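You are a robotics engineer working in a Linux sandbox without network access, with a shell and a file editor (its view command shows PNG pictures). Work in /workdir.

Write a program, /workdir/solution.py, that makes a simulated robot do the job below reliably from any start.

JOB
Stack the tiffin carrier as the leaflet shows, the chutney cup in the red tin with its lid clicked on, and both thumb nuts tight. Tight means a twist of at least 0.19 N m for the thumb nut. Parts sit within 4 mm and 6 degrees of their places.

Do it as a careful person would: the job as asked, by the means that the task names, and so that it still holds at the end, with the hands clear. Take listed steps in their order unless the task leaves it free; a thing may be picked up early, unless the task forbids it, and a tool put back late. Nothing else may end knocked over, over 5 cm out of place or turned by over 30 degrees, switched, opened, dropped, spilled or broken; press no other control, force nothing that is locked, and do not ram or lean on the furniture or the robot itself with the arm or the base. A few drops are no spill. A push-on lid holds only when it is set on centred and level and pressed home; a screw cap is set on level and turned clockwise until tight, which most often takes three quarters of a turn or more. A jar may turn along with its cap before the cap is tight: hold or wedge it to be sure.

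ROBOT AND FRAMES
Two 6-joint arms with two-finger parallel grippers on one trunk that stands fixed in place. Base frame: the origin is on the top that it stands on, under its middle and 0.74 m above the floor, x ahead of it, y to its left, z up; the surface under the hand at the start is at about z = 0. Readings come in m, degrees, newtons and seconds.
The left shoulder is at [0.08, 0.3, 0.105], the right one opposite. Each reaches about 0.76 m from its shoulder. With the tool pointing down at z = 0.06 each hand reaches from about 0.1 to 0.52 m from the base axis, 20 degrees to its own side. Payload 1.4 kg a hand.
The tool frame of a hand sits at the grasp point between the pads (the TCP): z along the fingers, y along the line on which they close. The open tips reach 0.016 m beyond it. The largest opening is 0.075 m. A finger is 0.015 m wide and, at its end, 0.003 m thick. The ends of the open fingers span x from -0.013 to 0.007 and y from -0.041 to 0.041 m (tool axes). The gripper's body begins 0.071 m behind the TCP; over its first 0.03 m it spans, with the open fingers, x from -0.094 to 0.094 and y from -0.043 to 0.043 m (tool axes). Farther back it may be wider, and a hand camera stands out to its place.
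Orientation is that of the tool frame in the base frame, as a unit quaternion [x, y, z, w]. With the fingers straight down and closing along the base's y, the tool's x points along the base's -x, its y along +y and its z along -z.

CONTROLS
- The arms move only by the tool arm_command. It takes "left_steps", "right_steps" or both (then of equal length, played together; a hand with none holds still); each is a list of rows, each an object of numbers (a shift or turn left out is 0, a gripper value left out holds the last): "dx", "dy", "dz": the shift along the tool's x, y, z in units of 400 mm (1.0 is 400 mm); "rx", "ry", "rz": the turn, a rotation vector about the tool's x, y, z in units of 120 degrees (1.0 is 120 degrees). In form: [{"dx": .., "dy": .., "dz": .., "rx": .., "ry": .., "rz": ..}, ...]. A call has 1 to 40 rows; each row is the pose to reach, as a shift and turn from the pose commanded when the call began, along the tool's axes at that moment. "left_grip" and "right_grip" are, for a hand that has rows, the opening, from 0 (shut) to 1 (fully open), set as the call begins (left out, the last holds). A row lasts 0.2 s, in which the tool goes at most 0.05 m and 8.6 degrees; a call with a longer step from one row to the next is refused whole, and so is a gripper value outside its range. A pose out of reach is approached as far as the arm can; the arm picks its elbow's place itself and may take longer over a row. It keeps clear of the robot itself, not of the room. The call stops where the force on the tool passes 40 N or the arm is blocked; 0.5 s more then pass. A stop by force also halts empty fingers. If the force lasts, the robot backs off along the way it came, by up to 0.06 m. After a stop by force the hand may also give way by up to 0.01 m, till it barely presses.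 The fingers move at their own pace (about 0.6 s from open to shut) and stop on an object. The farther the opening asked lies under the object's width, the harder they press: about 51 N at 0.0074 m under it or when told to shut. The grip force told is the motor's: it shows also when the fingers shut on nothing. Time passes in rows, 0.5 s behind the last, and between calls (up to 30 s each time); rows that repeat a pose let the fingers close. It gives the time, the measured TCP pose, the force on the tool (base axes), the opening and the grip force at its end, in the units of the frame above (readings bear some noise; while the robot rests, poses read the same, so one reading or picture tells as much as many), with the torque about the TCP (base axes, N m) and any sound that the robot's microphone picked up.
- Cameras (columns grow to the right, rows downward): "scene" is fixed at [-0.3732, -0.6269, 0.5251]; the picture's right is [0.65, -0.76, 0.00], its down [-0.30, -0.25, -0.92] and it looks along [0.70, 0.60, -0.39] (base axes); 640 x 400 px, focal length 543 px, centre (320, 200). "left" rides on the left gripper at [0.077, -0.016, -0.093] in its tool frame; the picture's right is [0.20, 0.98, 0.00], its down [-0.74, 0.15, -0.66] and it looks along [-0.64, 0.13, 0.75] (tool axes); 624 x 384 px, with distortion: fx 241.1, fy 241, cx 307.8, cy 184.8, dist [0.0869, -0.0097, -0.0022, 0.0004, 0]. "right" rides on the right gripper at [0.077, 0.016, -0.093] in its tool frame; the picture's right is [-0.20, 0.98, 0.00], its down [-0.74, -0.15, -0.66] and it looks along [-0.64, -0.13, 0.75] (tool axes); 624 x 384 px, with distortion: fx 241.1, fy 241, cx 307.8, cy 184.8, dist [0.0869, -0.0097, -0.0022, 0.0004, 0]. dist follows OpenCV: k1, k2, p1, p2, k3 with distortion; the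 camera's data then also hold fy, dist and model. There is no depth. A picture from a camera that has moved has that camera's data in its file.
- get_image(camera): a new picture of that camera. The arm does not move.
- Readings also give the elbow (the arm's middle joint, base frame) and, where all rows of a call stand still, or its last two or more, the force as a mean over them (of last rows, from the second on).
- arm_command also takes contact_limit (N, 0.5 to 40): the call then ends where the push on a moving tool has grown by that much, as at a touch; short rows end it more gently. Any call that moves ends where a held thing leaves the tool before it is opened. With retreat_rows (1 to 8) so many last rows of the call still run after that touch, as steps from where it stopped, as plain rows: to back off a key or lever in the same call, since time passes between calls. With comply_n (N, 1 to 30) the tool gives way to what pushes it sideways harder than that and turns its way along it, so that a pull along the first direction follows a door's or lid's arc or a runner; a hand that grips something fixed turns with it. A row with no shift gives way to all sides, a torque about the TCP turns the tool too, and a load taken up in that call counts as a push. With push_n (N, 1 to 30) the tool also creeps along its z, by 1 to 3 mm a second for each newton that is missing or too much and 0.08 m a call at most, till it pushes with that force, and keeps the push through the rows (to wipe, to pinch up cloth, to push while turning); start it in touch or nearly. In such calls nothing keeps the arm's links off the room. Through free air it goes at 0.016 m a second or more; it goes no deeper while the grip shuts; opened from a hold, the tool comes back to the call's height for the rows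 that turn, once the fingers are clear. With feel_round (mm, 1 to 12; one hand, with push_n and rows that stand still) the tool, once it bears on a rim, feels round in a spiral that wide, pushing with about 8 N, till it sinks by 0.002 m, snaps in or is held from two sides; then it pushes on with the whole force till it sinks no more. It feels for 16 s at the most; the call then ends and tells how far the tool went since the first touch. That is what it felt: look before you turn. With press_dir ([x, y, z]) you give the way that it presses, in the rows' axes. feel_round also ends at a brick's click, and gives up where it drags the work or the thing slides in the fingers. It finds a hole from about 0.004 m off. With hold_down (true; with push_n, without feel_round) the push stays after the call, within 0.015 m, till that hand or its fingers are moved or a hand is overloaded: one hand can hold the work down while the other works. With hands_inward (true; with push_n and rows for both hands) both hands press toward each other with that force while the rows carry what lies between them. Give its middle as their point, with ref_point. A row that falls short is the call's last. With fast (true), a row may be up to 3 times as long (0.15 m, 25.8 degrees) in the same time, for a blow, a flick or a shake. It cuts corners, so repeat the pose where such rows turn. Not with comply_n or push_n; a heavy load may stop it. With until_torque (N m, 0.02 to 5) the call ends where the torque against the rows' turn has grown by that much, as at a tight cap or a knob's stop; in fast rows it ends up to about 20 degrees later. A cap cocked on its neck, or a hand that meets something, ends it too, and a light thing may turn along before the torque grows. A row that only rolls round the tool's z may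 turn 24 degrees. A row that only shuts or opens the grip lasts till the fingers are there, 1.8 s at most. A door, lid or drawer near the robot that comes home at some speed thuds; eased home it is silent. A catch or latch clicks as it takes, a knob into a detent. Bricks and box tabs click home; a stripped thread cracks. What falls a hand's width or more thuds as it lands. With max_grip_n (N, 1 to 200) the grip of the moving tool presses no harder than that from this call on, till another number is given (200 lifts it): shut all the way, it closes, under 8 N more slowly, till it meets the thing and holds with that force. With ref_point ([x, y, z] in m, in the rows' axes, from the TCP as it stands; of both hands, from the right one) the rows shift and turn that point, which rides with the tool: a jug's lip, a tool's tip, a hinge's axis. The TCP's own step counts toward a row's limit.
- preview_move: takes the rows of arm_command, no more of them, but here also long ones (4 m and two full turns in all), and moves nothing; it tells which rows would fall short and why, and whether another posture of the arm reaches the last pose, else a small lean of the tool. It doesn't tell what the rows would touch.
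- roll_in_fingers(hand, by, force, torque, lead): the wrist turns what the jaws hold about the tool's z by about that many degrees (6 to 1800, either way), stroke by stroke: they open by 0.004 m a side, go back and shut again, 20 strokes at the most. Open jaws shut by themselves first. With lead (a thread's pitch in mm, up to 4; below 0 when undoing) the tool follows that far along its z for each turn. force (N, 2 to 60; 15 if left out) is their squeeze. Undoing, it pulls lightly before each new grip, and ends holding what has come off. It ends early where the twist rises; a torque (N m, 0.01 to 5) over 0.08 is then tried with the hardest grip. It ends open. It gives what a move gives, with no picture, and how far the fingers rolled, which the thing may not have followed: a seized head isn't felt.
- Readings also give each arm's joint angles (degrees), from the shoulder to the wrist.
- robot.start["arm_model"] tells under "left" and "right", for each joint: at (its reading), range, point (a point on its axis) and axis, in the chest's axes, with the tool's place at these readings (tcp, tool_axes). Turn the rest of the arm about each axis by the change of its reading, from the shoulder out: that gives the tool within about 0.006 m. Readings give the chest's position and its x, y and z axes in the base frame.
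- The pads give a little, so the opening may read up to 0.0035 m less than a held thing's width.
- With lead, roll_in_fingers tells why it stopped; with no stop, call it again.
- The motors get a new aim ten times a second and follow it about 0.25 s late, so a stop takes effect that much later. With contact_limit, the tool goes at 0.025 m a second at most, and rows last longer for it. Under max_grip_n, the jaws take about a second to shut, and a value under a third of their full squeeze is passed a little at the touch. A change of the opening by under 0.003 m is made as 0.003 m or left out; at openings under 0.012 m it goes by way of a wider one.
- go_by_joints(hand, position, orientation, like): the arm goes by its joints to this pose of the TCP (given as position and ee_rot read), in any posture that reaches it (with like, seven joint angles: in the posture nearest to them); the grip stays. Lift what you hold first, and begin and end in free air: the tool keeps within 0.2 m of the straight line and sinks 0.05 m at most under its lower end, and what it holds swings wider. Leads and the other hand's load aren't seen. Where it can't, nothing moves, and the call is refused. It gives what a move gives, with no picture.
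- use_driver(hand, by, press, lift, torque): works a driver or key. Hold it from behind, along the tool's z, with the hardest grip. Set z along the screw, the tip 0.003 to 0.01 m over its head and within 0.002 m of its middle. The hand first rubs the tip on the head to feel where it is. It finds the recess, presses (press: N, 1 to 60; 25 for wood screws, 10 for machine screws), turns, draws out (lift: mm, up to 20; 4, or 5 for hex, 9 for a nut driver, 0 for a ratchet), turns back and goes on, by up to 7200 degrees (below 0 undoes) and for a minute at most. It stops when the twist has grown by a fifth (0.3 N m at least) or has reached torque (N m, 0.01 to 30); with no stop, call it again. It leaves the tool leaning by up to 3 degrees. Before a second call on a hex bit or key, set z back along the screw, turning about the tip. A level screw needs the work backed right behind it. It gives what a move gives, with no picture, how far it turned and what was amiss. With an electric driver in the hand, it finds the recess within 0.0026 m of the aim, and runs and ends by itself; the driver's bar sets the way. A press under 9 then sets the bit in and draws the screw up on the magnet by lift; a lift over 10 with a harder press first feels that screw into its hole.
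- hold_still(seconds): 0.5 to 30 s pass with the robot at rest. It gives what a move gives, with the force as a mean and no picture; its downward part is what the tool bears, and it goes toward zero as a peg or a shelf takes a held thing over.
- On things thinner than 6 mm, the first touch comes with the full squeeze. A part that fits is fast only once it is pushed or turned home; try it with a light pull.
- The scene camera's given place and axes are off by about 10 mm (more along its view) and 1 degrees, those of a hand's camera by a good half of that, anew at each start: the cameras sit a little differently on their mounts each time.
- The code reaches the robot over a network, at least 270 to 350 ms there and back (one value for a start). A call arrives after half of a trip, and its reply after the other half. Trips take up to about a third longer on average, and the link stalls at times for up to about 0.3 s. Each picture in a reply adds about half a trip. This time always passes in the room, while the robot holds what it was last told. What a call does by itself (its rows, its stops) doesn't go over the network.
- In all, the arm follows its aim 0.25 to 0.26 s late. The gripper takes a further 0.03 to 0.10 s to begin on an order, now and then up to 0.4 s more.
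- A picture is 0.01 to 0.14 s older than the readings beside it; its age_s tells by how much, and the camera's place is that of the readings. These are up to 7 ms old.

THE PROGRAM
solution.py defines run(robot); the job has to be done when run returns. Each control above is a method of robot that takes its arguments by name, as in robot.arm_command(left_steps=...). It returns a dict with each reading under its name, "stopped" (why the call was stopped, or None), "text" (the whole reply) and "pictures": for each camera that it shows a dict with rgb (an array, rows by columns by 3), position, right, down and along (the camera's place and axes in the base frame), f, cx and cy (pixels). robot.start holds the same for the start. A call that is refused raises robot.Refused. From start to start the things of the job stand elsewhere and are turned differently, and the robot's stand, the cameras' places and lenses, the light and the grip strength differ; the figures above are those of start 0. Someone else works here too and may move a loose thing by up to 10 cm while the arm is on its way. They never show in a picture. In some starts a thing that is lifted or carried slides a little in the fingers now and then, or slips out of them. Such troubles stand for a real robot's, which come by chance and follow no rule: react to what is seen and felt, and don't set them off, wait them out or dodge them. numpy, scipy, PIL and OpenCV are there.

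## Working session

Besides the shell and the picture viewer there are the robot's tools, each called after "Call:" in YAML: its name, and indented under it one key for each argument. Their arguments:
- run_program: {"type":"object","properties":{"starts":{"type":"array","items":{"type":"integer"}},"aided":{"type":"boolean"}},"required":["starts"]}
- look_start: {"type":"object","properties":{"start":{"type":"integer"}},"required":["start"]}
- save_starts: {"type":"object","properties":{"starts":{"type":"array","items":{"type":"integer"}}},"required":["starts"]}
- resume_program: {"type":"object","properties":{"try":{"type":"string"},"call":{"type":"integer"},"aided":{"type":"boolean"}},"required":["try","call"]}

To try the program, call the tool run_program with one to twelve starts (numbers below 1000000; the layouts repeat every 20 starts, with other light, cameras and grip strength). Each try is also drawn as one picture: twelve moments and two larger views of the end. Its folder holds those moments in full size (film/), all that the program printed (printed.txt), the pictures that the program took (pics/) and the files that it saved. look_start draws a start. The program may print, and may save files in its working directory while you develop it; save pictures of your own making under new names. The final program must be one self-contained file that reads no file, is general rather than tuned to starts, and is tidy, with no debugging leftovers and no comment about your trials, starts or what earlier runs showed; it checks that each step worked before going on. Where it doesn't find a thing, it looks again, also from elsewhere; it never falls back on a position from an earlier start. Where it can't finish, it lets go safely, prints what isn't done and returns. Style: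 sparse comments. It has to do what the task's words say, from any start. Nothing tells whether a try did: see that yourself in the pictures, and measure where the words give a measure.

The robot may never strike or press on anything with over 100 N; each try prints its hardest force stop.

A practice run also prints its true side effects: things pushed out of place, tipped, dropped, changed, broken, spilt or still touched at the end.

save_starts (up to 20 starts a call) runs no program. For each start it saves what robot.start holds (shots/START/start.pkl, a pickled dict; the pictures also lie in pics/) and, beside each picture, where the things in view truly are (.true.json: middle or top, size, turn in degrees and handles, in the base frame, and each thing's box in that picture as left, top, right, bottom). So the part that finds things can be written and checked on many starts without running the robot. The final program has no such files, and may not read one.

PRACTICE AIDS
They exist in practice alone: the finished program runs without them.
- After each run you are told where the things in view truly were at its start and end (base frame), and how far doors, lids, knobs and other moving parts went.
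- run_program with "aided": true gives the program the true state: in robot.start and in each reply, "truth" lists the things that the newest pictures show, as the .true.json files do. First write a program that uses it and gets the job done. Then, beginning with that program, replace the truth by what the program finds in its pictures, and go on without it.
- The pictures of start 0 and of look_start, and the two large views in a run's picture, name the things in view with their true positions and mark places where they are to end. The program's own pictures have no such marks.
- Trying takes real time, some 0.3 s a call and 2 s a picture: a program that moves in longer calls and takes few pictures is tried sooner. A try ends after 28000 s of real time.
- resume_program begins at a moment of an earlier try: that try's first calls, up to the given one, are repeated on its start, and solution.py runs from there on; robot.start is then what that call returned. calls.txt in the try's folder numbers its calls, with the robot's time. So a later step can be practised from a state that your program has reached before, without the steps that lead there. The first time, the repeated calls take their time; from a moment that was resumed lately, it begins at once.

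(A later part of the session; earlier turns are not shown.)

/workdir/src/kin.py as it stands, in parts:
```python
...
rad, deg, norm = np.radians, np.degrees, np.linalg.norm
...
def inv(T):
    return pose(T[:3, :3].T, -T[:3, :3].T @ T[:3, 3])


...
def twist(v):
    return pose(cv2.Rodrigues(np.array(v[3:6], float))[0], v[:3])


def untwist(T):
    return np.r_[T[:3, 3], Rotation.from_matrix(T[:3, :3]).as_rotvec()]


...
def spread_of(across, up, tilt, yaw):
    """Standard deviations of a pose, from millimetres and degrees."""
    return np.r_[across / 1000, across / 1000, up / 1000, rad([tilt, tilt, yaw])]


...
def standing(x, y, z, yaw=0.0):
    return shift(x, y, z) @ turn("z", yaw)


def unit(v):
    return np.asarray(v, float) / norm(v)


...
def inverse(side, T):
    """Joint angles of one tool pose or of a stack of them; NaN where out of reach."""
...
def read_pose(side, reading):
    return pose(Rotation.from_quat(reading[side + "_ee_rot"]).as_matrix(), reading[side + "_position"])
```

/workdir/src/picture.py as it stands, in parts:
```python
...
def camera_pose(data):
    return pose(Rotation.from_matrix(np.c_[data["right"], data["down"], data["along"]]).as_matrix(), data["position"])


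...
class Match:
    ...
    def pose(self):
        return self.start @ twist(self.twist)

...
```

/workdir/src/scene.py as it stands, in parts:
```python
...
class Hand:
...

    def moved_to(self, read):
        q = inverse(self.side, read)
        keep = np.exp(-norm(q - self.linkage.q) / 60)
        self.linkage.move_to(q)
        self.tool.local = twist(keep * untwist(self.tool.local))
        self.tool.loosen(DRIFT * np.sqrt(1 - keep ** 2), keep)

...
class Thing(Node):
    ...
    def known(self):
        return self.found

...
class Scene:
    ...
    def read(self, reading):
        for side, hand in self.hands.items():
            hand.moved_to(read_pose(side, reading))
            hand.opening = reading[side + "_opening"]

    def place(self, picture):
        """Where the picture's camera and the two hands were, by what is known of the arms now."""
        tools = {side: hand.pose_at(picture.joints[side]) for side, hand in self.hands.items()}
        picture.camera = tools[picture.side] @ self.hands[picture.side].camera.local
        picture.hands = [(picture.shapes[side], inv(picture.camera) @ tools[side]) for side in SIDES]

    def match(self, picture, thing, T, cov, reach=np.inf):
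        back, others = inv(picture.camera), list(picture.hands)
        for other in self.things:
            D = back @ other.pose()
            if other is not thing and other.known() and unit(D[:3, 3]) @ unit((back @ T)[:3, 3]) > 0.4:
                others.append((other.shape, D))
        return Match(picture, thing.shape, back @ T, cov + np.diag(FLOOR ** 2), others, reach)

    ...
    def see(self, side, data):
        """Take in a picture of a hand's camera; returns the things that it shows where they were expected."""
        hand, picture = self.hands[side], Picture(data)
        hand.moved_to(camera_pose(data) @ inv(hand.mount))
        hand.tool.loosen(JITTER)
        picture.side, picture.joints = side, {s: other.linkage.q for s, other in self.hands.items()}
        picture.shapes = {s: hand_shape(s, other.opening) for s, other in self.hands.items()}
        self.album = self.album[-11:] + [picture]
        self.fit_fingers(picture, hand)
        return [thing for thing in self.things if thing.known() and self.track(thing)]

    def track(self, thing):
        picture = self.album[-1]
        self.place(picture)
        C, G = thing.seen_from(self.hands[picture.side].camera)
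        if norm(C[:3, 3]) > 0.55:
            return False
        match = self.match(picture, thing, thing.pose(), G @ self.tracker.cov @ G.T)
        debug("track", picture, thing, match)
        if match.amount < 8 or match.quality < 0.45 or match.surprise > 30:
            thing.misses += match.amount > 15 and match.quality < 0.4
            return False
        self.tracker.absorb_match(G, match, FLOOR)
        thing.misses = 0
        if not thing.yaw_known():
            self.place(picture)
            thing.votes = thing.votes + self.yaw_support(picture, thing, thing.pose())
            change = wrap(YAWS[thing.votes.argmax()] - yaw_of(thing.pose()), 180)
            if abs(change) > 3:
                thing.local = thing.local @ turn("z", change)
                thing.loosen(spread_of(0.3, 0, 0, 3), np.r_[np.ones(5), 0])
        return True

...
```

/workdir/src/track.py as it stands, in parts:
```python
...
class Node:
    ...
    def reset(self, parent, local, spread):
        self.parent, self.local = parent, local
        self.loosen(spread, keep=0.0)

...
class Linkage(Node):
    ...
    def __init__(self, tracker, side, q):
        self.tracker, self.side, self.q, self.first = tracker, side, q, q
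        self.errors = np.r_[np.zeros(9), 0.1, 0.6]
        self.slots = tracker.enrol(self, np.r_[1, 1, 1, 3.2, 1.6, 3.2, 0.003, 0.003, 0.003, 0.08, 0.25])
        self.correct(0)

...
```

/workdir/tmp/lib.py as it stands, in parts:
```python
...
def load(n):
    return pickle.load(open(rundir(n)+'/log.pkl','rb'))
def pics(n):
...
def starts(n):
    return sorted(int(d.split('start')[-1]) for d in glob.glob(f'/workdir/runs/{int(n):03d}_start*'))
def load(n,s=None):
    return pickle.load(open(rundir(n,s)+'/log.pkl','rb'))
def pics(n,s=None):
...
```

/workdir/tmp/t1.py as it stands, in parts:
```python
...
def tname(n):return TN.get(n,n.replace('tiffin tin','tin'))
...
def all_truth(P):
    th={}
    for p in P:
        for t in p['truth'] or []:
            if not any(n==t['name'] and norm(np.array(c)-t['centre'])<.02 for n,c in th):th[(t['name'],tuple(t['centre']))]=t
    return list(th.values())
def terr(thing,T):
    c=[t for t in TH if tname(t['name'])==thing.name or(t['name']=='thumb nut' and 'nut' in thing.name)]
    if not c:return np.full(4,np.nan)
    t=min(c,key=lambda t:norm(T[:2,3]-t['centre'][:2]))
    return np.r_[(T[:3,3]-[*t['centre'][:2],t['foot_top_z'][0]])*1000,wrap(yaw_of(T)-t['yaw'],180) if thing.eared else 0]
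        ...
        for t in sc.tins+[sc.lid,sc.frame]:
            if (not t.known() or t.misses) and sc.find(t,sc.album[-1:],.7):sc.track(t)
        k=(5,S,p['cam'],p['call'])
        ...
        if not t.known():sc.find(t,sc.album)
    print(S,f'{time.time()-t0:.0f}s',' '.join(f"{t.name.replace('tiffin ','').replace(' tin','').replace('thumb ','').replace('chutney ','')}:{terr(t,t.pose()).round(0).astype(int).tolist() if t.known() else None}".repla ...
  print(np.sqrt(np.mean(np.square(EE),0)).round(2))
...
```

```bash
cd /workdir && cat > tmp/t2.py <<'EOF'
__name__='x';exec(open('tmp/t1.py').read())
VERB=0
# truth-anchored run: things fixed at their true places; look at what the arm errors come to and at the residual per thing
res={}
for S in eval(sys.argv[1]):
    P=pics(5,S);TH=all_truth(P);sc=Scene(dict(load(5,S)[0][2]));nuts=list(sc.nuts)
    for t in TH:
        th=nuts.pop() if t['name']=='thumb nut' and nuts else next((x for x in sc.things if x.name==tname(t['name'])),None)
        if th:th.reset(None,standing(*t['centre'][:2],t['foot_top_z'][0],t['yaw']),spread_of(.3,.3,.3,.3));th.found=True;th.votes[5]=99
    for rep in range(2):
      for p in P:
        if p['cam']=='scene':continue
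        sc.read(p['reading']);h=sc.hands[p['cam']];d0=h.tool.local
        if rep:
            h.moved_to(camera_pose(p)@inv(h.mount));T0=h.tool.pose()
        seen=sc.see(p['cam'],p)
        if rep and len(seen)>2:
            res.setdefault('jump',[]).append(untwist(inv(T0)@h.tool.pose())*np.r_[[1000]*3,[57.3]*3])
            pic=sc.album[-1];sc.place(pic)
            for th in seen:
                m=sc.match(pic,th,th.pose(),np.diag(spread_of(3,3,.01,.01)**2));C=inv(pic.camera)@th.pose()
                if m.amount>25:d=C[:3,:3]@m.twist[:3];res.setdefault(th.name.split()[-1] if 'lid' not in th.name else th.name,[]).append([norm(C[:3,3])*1000,d@unit(C[:3,3])*1000,*m.twist[:3]*1000])
    for h in sc.hands.values():print(S,h.side[0],(h.linkage.errors*np.r_[[1]*6,[1000]*3,1,1]).round(1),(untwist(inv(h.mount)@h.camera.local)*np.r_[[1000]*3,[57.3]*3]).round(1))
for k,v in res.items():print(k,len(v),np.mean(v,0).round(2),np.std(v,0).round(2))
EOF
export OMP_NUM_THREADS=1; python tmp/t2.py [1,3,4,5,7] > tmp/o1.txt & python tmp/t2.py [9,12,15,16,17] > tmp/o2.txt; wait; cat tmp/o1.txt tmp/o2.txt
```

```text
1 l [-0.2 -1.5  0.6  0.9 -0.   2.2 -0.7 -0.6  1.9  0.1  0.7] [ 2.5  2.1 -5.6  0.  -0.7 -0.4]
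1 r [-0.5 -1.1  1.4  1.2 -2.3  4.4 -0.5  1.1  1.9  0.   0.6] [-0.9 -2.2  9.3  0.  -0.1  0.2]
3 l [ 0.3 -1.3  1.2  0.2  0.7 -2.3 -1.2 -1.4  1.6  0.1  0.7] [ -2.    4.4 -10.1  -0.6  -0.2   0.1]
3 r [-0.2 -1.2  0.7  1.2 -1.5 -0.8 -0.6  1.4  0.6  0.1  0.6] [-1.4  2.2 -0.8  0.3  0.1 -0.3]
4 l [-0.  -1.3  0.5  0.6  0.3  0.7 -0.3 -0.1  0.3  0.1  0.5] [-3.   7.3 -7.2  0.1  0.4  0.4]
4 r [ 0.3 -1.5  0.   3.6  0.1  1.2  0.8  1.9  0.   0.1  0.7] [-4.2 -5.6 16.3 -0.1  0.1 -0.2]
5 l [-0.5 -1.4  1.  -1.7 -1.8 -1.1 -1.  -0.4  0.5  0.1  0.6] [ 0.8  0.4  5.7 -0.1 -0.1  0.2]
5 r [ 0.4 -1.   0.8  0.8  0.4 -0.3 -0.2  2.   0.7  0.1  0.6] [ 6.5 -5.5  5.6  0.1  0.1  0.5]
7 l [-0.3 -1.2  0.8  1.1 -0.8  0.8 -0.1 -0.4  0.8  0.1  0.7] [-0.7  0.7  9.8  0.1 -0.2  0.4]
7 r [ 0.3 -1.3  1.   1.  -0.3 -1.8  1.   1.  -0.4  0.1  0.6] [ 2.9 -3.4  0.   0.4  0.   0.1]
jump 56 [ 0.01 -0.03 -0.03 -0.01 -0.01 -0.  ] [0.38 0.39 0.35 0.11 0.1  0.08]
tin 97 [424.24  -0.15   0.06  -0.04   0.11] [65.66  0.6   0.3   0.28  0.58]
tiffin lid 31 [409.68   0.19   0.07  -0.01  -0.21] [65.28  0.51  0.28  0.38  0.54]
frame 46 [460.42  -0.08  -0.08   0.03   0.3 ] [67.86  0.87  0.49  0.58  1.05]
cup lid 32 [465.96   0.08   0.2    0.02  -0.14] [46.31  0.4   0.75  0.23  0.51]
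cup 20 [473.36   0.45   0.35   0.09  -0.65] [60.93  0.61  0.6   0.62  0.67]
nut 13 [478.1   -0.01   0.02   0.06   0.01] [32.11  0.22  0.17  0.2   0.24]
handle 14 [447.33   0.11  -0.1   -0.08  -0.11] [45.07  0.38  0.32  0.19  0.38]
9 l [-0.9 -1.   1.2 -1.8 -3.3 -0.1  0.2  0.1  0.4  0.1  0.6] [-0.6  1.4  3.1 -0.3 -0.2  0.6]
9 r [ 0.6 -1.3  0.8 -0.9  1.5  3.4 -0.3  1.7  0.5  0.1  0.6] [ 1.9  4.1 -7.9 -0.5  0.   0.1]
12 l [ 0.6 -1.3  0.5 -0.7  3.2 -3.1 -0.6 -1.3  1.   0.1  0.6] [-1.7  1.4  5.9  0.2 -0.1  0.5]
12 r [ 0.4 -1.6  1.3 -5.3  1.2 -0.3 -1.   0.7  0.3  0.1  0.4] [-0.2  2.8  5.3 -0.3  0.   0. ]
15 l [-0.2 -1.3  1.  -0.2 -0.4 -2.3 -0.7 -0.2  1.1  0.1  0.7] [ 7.6  1.4  7.5  0.4 -0.1  0.3]
15 r [ 0.1 -0.9  0.4 -0.5  0.3 -1.2 -0.7  0.8  0.5  0.1  0.6] [-0.1 -2.4  8.5 -0.  -0.1 -0.1]
16 l [-0.5 -1.5  0.8 -1.4 -1.1  0.2 -0.9 -0.5  0.4  0.1  0.6] [-0.4  1.3 -0.4  0.2  0.   0. ]
16 r [ 0.2 -1.3  1.   0.5 -0.4 -0.5  0.5  1.   0.   0.1  0.6] [ 4.1  3.9 10.2  0.1  0.8 -0.2]
17 l [-0.1 -1.1  0.8  0.7  0.3 -1.4 -0.3 -1.4  1.   0.1  0.6] [ 4.9  3.6  2.4  0.   0.4 -0. ]
17 r [-0.  -1.   0.4  2.7 -0.6 -2.3 -0.   1.3  1.6  0.1  0.6] [-3.3  3.3 -5.6  0.1  0.4 -0.1]
jump 55 [ 0.03  0.03  0.01  0.    0.   -0.01] [0.34 0.46 0.25 0.09 0.09 0.07]
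tin 92 [439.28  -0.07   0.07  -0.02   0.06] [64.38  0.46  0.26  0.22  0.47]
cup lid 33 [477.29  -0.03  -0.03   0.     0.06] [37.49  0.33  0.31  0.21  0.35]
tiffin lid 32 [432.98   0.27   0.01  -0.01  -0.3 ] [58.87  0.47  0.28  0.39  0.45]
frame 39 [448.8   -0.22   0.12  -0.1    0.39] [62.15  0.88  0.42  0.51  1.06]
cup 19 [472.03   0.29  -0.13   0.04  -0.3 ] [58.88  0.65  0.41  0.47  0.66]
nut 15 [492.55   0.07  -0.02  -0.01  -0.08] [33.21  0.21  0.23  0.16  0.2 ]
handle 12 [453.8    0.03  -0.14  -0.11  -0.09] [74.96  0.29  0.33  0.18  0.31]
```

```bash
cd /workdir && python - <<'EOF'
s=open('/workdir/src/track.py').read()
s=s.replace("self.errors = np.r_[np.zeros(9), 0.1, 0.6]","self.errors = np.array([0, -1.25, 0.8, 0.2, 0, 0, 0, 0, 0.0008, 0.1, 0.6])")
s=s.replace("np.r_[1, 1, 1, 3.2, 1.6, 3.2, 0.003, 0.003, 0.003, 0.08, 0.25]","np.array([0.45, 0.45, 0.45, 2.4, 1.7, 2.4, 0.0013, 0.0013, 0.0013, 0.05, 0.15])")
open('/workdir/src/track.py','w').write(s)
s=open('/workdir/tmp/t1.py').read()
s=s.replace("""    print(S,f'{time""","""    E=np.array([terr(t,t.pose()) for t in sc.things if t.known()]);print(S,np.nanmax(np.abs(E),0).round(1),np.sqrt(np.nanmean(E**2,0)).round(1),[t.name for t in sc.things if not t.known()])
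    if VERB:print(S,f'{time""")
open('/workdir/tmp/t1.py','w').write(s)
EOF
export OMP_NUM_THREADS=1; python tmp/t1.py [0,1,3,4,5,7] > tmp/o1.txt & python tmp/t1.py [9,12,15,16,17,19] > tmp/o2.txt; wait; cat tmp/o1.txt tmp/o2.txt
```

```text
0 [6.  3.3 0.6 1.1] [2.8 2.3 0.3 0.6] ['second thumb nut']
1 [9.  7.  1.3 1.9] [4.4 3.  0.5 0.9] []
3 [6.  4.  1.7 0.8] [2.7 1.7 0.6 0.3] []
4 [6.  9.  0.3 2. ] [2.2 3.6 0.1 0.7] []
5 [7.  9.  1.2 1.3] [3.5 3.5 0.4 0.6] []
7 [4. 4. 1. 2.] [2.3 2.2 0.4 0.7] []
[5.16 5.64 2.27 0.69 0.74 0.6  2.56 3.88 2.12 3.28 2.81 2.07]
9 [6.  3.  0.2 1. ] [2.5 2.  0.1 0.4] ['second thumb nut']
12 [5.  7.  0.7 1.3] [3.3 3.5 0.3 0.5] ['handle']
15 [6.  2.4 1.1 1. ] [3.  1.4 0.4 0.5] []
16 [6.  2.  1.6 3. ] [2.7 1.  0.7 1. ] []
17 [3.  2.  0.8 0.3] [1.4 0.9 0.4 0.1] ['handle']
19 [3.  3.  2.1 2. ] [1.5 1.8 0.8 0.7] []
[4.59 5.76 2.32 0.73 0.68 0.44 2.42 3.77 2.09 3.32 2.67 1.54]
```

```bash
cd /workdir && python - <<'EOF'
s=open('/workdir/src/scene.py').read()
s=s.replace("""    def moved_to(self, read):
        q = inverse(self.side, read)
""","""    def moved_to(self, q):
""").replace("hand.moved_to(read_pose(side, reading))","hand.moved_to(inverse(side, read_pose(side, reading)))").replace("hand.moved_to(camera_pose(data) @ inv(hand.mount))","hand.moved_to(inverse(side, camera_pose(data) @ inv(hand.mount)))")
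s=s.replace("self.track(thing)]","self.track(picture, thing)]").replace("""    def track(self, thing):
        picture = self.album[-1]
""","""    def review(self, things, pictures):
        \"\"\"Track things through earlier pictures, taken since they last moved.\"\"\"
        now = {side: hand.linkage.q for side, hand in self.hands.items()}
        for picture in pictures:
            self.hands[picture.side].moved_to(picture.joints[picture.side])
            for thing in things:
                if thing.known():
                    self.track(picture, thing)
        for side, hand in self.hands.items():
            hand.moved_to(now[side])

    def track(self, picture, thing):
""")
open('/workdir/src/scene.py','w').write(s)
s=open('/workdir/tmp/t1.py').read()
s=s.replace("sc.track(t)","sc.track(sc.album[-1],t)").replace("    E=np.array(","    sc.review(sc.things,sc.album)\n    E=np.array(")
open('/workdir/tmp/t1.py','w').write(s)
EOF
export OMP_NUM_THREADS=1; python tmp/t1.py [0,1,3,4,5,7] > tmp/o1.txt & python tmp/t1.py [9,12,15,16,17,19] > tmp/o2.txt; wait; cat tmp/o1.txt tmp/o2.txt
```

```text
0 [2.7 1.5 1.3 0.8] [1.5 0.7 0.7 0.4] ['second thumb nut']
1 [1.9 4.  1.5 0.7] [0.9 2.7 0.8 0.4] []
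3 [3.  0.9 1.6 0.9] [2.2 0.6 0.7 0.4] []
4 [1.7 2.7 1.7 0.6] [0.9 2.  0.6 0.3] []
5 [1.8 2.1 1.9 1. ] [1.4 1.2 0.8 0.5] []
7 [1.4 1.4 1.4 0.6] [0.8 0.7 0.7 0.3] []
[5.13 5.6  2.31 0.67 0.76 0.46 2.57 3.63 2.13 3.1  2.91 1.49]
9 [2.9 2.5 0.5 0.7] [1.5 1.3 0.3 0.4] ['second thumb nut']
12 [3.2 2.6 4.  0.7] [2.1 1.5 1.4 0.3] []
15 [3.4 1.7 1.  0.8] [2.5 0.8 0.5 0.4] []
16 [2.1 2.4 1.9 2.3] [1.2 1.  0.8 0.7] []
17 [0.8 1.  1.3 0.3] [0.6 0.7 0.7 0.1] ['handle']
19 [1.  1.7 2.  0.7] [0.5 0.7 1.  0.3] []
[4.67 5.62 2.47 0.73 0.68 0.4  2.48 3.67 2.3  3.3  2.68 1.47]
```

```bash
cd /workdir
python - <<'EOF'
exec(open('tmp/lib.py').read())
import json,os
L={}
def add(s,ts):
    for t in ts:
        d=L.setdefault(s%20,[])
        if not any(u['name']==t['name'] and np.linalg.norm(np.array(u['centre'])-t['centre'])<.025 for u in d):d.append(t)
for s in sorted(int(x) for x in os.listdir('shots')):
    for f in glob.glob(f'shots/{s}/pics/*.true.json'):
        j=json.load(open(f));add(s,j if isinstance(j,list) else j['things'])
for s in starts(5):
    for p in pics(5,s):add(s,p['truth'])
for p in pics(4,2):add(2,p['truth'])
pickle.dump(L,open('tmp/layouts.pkl','wb'))
for s in range(20):
    d=L[s];g=lambda n:[t for t in d if t['name']==n]
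    lf=g('tiffin leaflet');parts=[t for t in d if any(k in t['name'] for k in('tin','cup','nut','lid','frame','handle')) and 'tray' not in t['name']]
    near=[t['centre'][0]+t['size'][1]/2 for t in parts if lf and t['centre'][1]>lf[0]['centre'][1]-.21-.03]
    print(s,len(parts),'frame',g('tiffin frame')[0]['centre'][:2],g('tiffin frame')[0]['yaw'],'leaf',lf and (lf[0]['centre'][:2],lf[0]['size'],lf[0]['yaw']),'maxx',near and round(max(near),3),[t['name'] for t in d if t not in parts and 'tiffin' not in t['name']])
EOF
```

```text
0 11 frame [0.378, 0.021] 180.0 leaf ([0.638, 0.314], [0.42, 0.193, 0.265], -90.0) maxx 0.497 []
1 11 frame [0.428, -0.07] 178.0 leaf ([0.638, 0.248], [0.42, 0.193, 0.265], -91.0) maxx 0.497 ['roti cloth']
2 11 frame [0.407, 0.02] -110.0 leaf ([0.64, 0.29], [0.42, 0.193, 0.265], -90.0) maxx 0.5 ['mould cap']
3 11 frame [0.356, -0.091] -85.0 leaf ([0.64, 0.22], [0.42, 0.193, 0.265], -90.0) maxx 0.494 ['roti cloth']
4 11 frame [0.266, -0.07] 79.0 leaf ([0.54, 0.238], [0.42, 0.193, 0.265], -92.0) maxx 0.397 []
5 11 frame [0.286, -0.025] -11.0 leaf ([0.586, 0.263], [0.42, 0.193, 0.265], -89.0) maxx 0.467 []
6 11 frame [0.312, 0.012] 101.0 leaf ([0.64, 0.32], [0.42, 0.193, 0.265], -90.0) maxx 0.515 []
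7 11 frame [0.325, -0.129] 149.0 leaf ([0.594, 0.117], [0.42, 0.193, 0.265], -91.0) maxx 0.464 ['roti cloth']
8 11 frame [0.393, -0.08] -11.0 leaf ([0.639, 0.197], [0.42, 0.193, 0.265], -91.0) maxx 0.497 ['roti cloth']
9 11 frame [0.288, 0.025] -5.0 leaf ([0.598, 0.361], [0.42, 0.193, 0.265], -90.0) maxx 0.447 ['kulfi mould', 'mould tray']
10 11 frame [0.399, -0.034] 92.0 leaf ([0.641, 0.329], [0.42, 0.193, 0.265], -90.0) maxx 0.497 ['roti cloth']
11 11 frame [0.279, -0.095] -83.0 leaf ([0.595, 0.201], [0.42, 0.193, 0.265], -91.0) maxx 0.452 ['roti cloth']
12 11 frame [0.322, -0.092] -31.0 leaf ([0.642, 0.195], [0.42, 0.193, 0.265], -88.0) maxx 0.497 ['roti cloth']
13 11 frame [0.354, 0.016] 111.0 leaf ([0.589, 0.315], [0.42, 0.193, 0.265], -91.0) maxx 0.447 []
14 11 frame [0.423, -0.084] 159.0 leaf ([0.648, 0.266], [0.42, 0.193, 0.265], -90.0) maxx 0.509 ['roti cloth']
15 12 frame [0.362, -0.077] -81.0 leaf ([0.643, 0.228], [0.42, 0.193, 0.265], -92.0) maxx 0.496 ['roti cloth']
16 11 frame [0.405, -0.179] -147.0 leaf ([0.649, 0.131], [0.42, 0.193, 0.265], -90.0) maxx 0.51 ['roti cloth']
17 11 frame [0.244, -0.191] 176.0 leaf ([0.589, 0.05], [0.42, 0.193, 0.265], -91.0) maxx 0.447 ['roti cloth']
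18 11 frame [0.274, -0.127] 3.0 leaf ([0.59, 0.17], [0.42, 0.193, 0.265], -90.0) maxx 0.467 ['roti cloth']
19 11 frame [0.288, -0.115] 175.0 leaf ([0.645, 0.173], [0.42, 0.193, 0.265], -91.0) maxx 0.497 ['roti cloth']
```

```bash
cd /workdir; ls; ls src tmp; wc -l src/*.py
```

```text
pics
runs
shots
solution.py
src
start0
tmp
src:
dev.py
kin.py
picture.py
scene.py
shapes.py
things.py
track.py
x1.py
x2.py
x3.py
x_base.py

tmp:
a.png
b.png
cal0.py
cal1.pkl
cal1.py
dims.pkl
fing.pkl
fing0.py
fing1.py
kin1.py
kin2.py
layouts.pkl
lib.py
o1.txt
o2.txt
ov.py
parts0.py
rows_1.pkl
rows_19.pkl
rows_7.pkl
show0.py
survey.py
sv0.png
sv12.png
sv16.png
sv4.png
sv8.png
t.py
t1.py
t2.py
truecam.pkl
   23 src/dev.py
  154 src/kin.py
  211 src/picture.py
  208 src/scene.py
   81 src/shapes.py
  131 src/things.py
  112 src/track.py
   23 src/x1.py
   24 src/x2.py
   28 src/x3.py
   64 src/x_base.py
 1059 total
```

```bash
cd /workdir; cat src/kin.py src/shapes.py
```

```text
import time

import cv2
import numpy as np
from scipy import ndimage, optimize, spatial
from scipy.spatial.transform import Rotation

SIDES = ("left", "right")
SIGN = {"left": 1.0, "right": -1.0}
UP = np.array([0.0, 0.0, 1.0])
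rad, deg, norm = np.radians, np.degrees, np.linalg.norm


# ---------------------------------------------------------------- poses

def pose(rot=None, at=None):
    T = np.eye(4)
    if rot is not None:
        T[:3, :3] = rot
    if at is not None:
        T[:3, 3] = at
    return T


def shift(x, y, z):
    return pose(at=(x, y, z))


def turn(axis, angle):
    i, j = ((1, 2), (2, 0), (0, 1))["xyz".index(axis)]
    c, s = np.cos(rad(angle)), np.sin(rad(angle))
    T = np.eye(4)
    T[i, i], T[i, j], T[j, i], T[j, j] = c, -s, s, c
    return T


def inv(T):
    return pose(T[:3, :3].T, -T[:3, :3].T @ T[:3, 3])


def apply(T, points):
    return np.asarray(points) @ T[:3, :3].T + T[:3, 3]


def twist(v):
    return pose(cv2.Rodrigues(np.array(v[3:6], float))[0], v[:3])


def untwist(T):
    return np.r_[T[:3, 3], Rotation.from_matrix(T[:3, :3]).as_rotvec()]


def adjoint(T):
    R = T[:3, :3]
    return np.block([[R, np.cross(T[:3, 3], R.T).T], [np.zeros((3, 3)), R]])


def spread_of(across, up, tilt, yaw):
    """Standard deviations of a pose, from millimetres and degrees."""
    return np.r_[across / 1000, across / 1000, up / 1000, rad([tilt, tilt, yaw])]


def blend(A, B, t):
    return A @ twist(untwist(inv(A) @ B) * t)


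def gap(A, B):
    v = untwist(inv(A) @ B)
    return norm(v[:3]), deg(norm(v[3:]))


def wrap(angle, period=360.0):
    return (angle + period / 2) % period - period / 2


def yaw_of(T):
    return deg(np.arctan2(T[1, 0], T[0, 0]))


def tilt_of(T):
    return deg(np.arccos(np.clip(T[2, 2], -1, 1)))


def standing(x, y, z, yaw=0.0):
    return shift(x, y, z) @ turn("z", yaw)


def unit(v):
    return np.asarray(v, float) / norm(v)


def tool_pose(at, heading, lean, roll=0.0):
    """Fingers down, leaning outward along the heading, then rolled about themselves."""
    return shift(*at) @ turn("z", heading) @ turn("y", 180 - lean) @ turn("z", roll)


# ---------------------------------------------------------------- arm kinematics

UPPER_ARM, FOREARM, WRIST = 0.264, (-0.06, 0.0, 0.245), 0.074
WRIST_TO_TCP = np.array([0.044, 0.0, 0.166])
JOINT_LOW = np.array([-148.0, -88.0, 2.0, -88.0, -88.0, -118.0])
JOINT_HIGH = np.array([148.0, 118.0, 175.0, 88.0, 88.0, 118.0])


def arm_root(side):
    return np.array([0.06, 0.3 * SIGN[side], 0.105])


def joints_of(side, reading):
    j, s = reading[side + "_joint angles"], SIGN[side]
    return np.array([-s * j[0], j[1], j[3], j[4], s * (90 - j[5]), -s * j[6]])


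def links(side, q):
    shoulder = shift(*arm_root(side)) @ turn("z", q[0]) @ shift(0.02, 0, 0) @ turn("y", q[1])
    elbow = shoulder @ shift(0, 0, UPPER_ARM) @ turn("y", q[2])
    pitch = elbow @ shift(*FOREARM) @ turn("y", q[3])
    wrist = pitch @ shift(0, 0, WRIST) @ turn("x", q[4])
    return shoulder, elbow, pitch, wrist, wrist @ turn("z", q[5]) @ shift(*WRIST_TO_TCP)


def forward(side, q):
    return links(side, q)[-1]


def inverse(side, T):
    """Joint angles of one tool pose or of a stack of them; NaN where out of reach."""
    R = T[..., :3, :3]
    w = T[..., :3, 3] - R @ WRIST_TO_TCP - arm_root(side)
    q0 = np.arctan2(w[..., 1], w[..., 0])
    c, s = np.cos(q0)[..., None], np.sin(q0)[..., None]
    out, across, up = c * R[..., 0, :] + s * R[..., 1, :], c * R[..., 1, :] - s * R[..., 0, :], R[..., 2, :]
    q4 = -np.arcsin(np.clip(across[..., 2], -1, 1))
    q5 = np.arctan2(across[..., 0], across[..., 1])
    pitch = np.arctan2(out[..., 2], up[..., 2]) % (2 * np.pi)
    x = np.hypot(w[..., 0], w[..., 1]) - 0.02 - WRIST * np.sin(pitch)
    z = w[..., 2] - WRIST * np.cos(pitch)
    fore = norm(FOREARM)
    cosine = (x * x + z * z - UPPER_ARM ** 2 - fore ** 2) / (2 * UPPER_ARM * fore)
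    bend = np.arccos(np.where(np.abs(cosine) <= 1, cosine, np.nan))
    q1 = np.arctan2(x, z) - np.arctan2(fore * np.sin(bend), UPPER_ARM + fore * np.cos(bend))
    q2 = bend - np.arctan2(FOREARM[0], FOREARM[2])
    return deg(np.stack([q0, q1, q2, pitch - q1 - q2, q4, q5], -1))


def joint_margin(q):
    room = np.minimum(q - JOINT_LOW, JOINT_HIGH - q)
    room[..., 2] = np.minimum(room[..., 2], q[..., 2] - 25)
    return np.nan_to_num(room.min(-1), nan=-90.0)


def read_pose(side, reading):
    return pose(Rotation.from_quat(reading[side + "_ee_rot"]).as_matrix(), reading[side + "_position"])


# ---------------------------------------------------------------- shapes

class Shape:
    """Solids in a thing's own frame, and points on the edges that they can show."""

    def __init__(self):
        self.tubes, self.hulls, self.flanks = [], [], []
        self.points, self.tangents, self.weights = np.zeros((0, 3)), np.zeros((0, 3)), np.zeros(0)
        self.colour, self.spots, self.tinted, self.hides_itself = None, np.zeros((0, 3)), False, True

    def add(self, points, tangents, weight):
        self.points = np.r_[self.points, points]
        self.tangents = np.r_[self.tangents, tangents]
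        self.weights = np.r_[self.weights, np.full(len(points), weight)]

    def ring(self, radius, z, at=np.eye(4), weight=1.0):
        n = int(np.clip(radius * 2400, 16, 96))
        a = (np.arange(n) + 0.5) * 2 * np.pi / n
        c, s = np.cos(a), np.sin(a)
        self.add(apply(at, np.c_[radius * c, radius * s, np.full(n, z)]),
                 np.c_[-s, c, 0 * a] @ at[:3, :3].T * (2 * np.pi * radius / n), weight)

    def path(self, corners):
        corners = np.array(corners, float)
        for a, b in zip(corners, corners[1:]):
            n = max(2, int(norm(b - a) / 0.0028))
            self.add(a + np.outer((np.arange(n) + 0.5) / n, b - a), np.tile((b - a) / n, (n, 1)), 1.0)

    def paint(self, colour, *circles):
        a = np.arange(24) * np.pi / 12
        self.colour = colour
        self.spots = np.concatenate([np.c_[r * np.cos(a), r * np.sin(a), np.full(24, z)] for r, z in circles])

    def tube(self, outer, inner, low, high, at=np.eye(4), flank=1.0):
        self.tubes.append((inv(at), outer, inner, low, high))
        if flank:
            n = max(2, int((high - low) / 0.0035))
            self.flanks.append((at, outer, low + (np.arange(n) + 0.5) * (high - low) / n, (high - low) / n, flank))

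    def hull(self, corners):
        self.hulls.append(spatial.ConvexHull(corners).equations)

    def block(self, low, high):
        self.hull([(x, y, z) for x in (low[0], high[0]) for y in (low[1], high[1]) for z in (low[2], high[2])])

    def outline(self, eye):
        """Edge points, their tangents and weights as seen from eye, hidden ones included."""
        points, tangents, weights = [self.points], [self.tangents], [self.weights]
        for at, radius, heights, step, weight in self.flanks:
            e = apply(inv(at), eye)
            distance = np.hypot(e[0], e[1])
            if distance < 1.05 * radius:
                continue
            for a in np.arctan2(e[1], e[0]) + np.arccos(radius / distance) * np.array([-1, 1]):
                foot = apply(at, (radius * np.cos(a), radius * np.sin(a), 0))
                points.append(foot + np.outer(heights, at[:3, 2]))
                tangents.append(np.tile(at[:3, 2] * step, (len(heights), 1)))
                weights.append(np.full(len(heights), weight))
        return np.concatenate(points), np.concatenate(tangents), np.concatenate(weights)

    def hides(self, points, eye, grow=-0.0003):
        """Which of the points the solids hide from eye."""
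        hidden = np.zeros(len(points), bool)
        with np.errstate(divide="ignore", invalid="ignore"):
            for back, outer, inner, low, high in self.tubes:
                p = apply(back, points)
                d = apply(back, eye) - p
                ta, tb = (low - grow - p[:, 2]) / d[:, 2], (high + grow - p[:, 2]) / d[:, 2]
                t0, t1 = np.maximum(np.minimum(ta, tb), 0), np.minimum(np.maximum(ta, tb), 1)
                a, b, c = (d[:, :2] ** 2).sum(1), (p[:, :2] * d[:, :2]).sum(1), (p[:, :2] ** 2).sum(1)
                near, first, last = (a * t * t + 2 * b * t + c for t in (np.clip(-b / a, t0, t1), t0, t1))
                hidden |= ((t0 < t1) & (near < (outer + grow) ** 2)
                           & (np.maximum(first, last) > (inner - grow) ** 2 * (inner > 0)))
            for planes in self.hulls:
                over = points @ planes[:, :3].T + planes[:, 3] - grow
                rate = (eye - points) @ planes[:, :3].T
                t = -over / rate
                hidden |= (np.where(rate < 0, t, 0).max(1).clip(0) < np.where(rate >= 0, t, 1).min(1).clip(None, 1))
        return hidden
```

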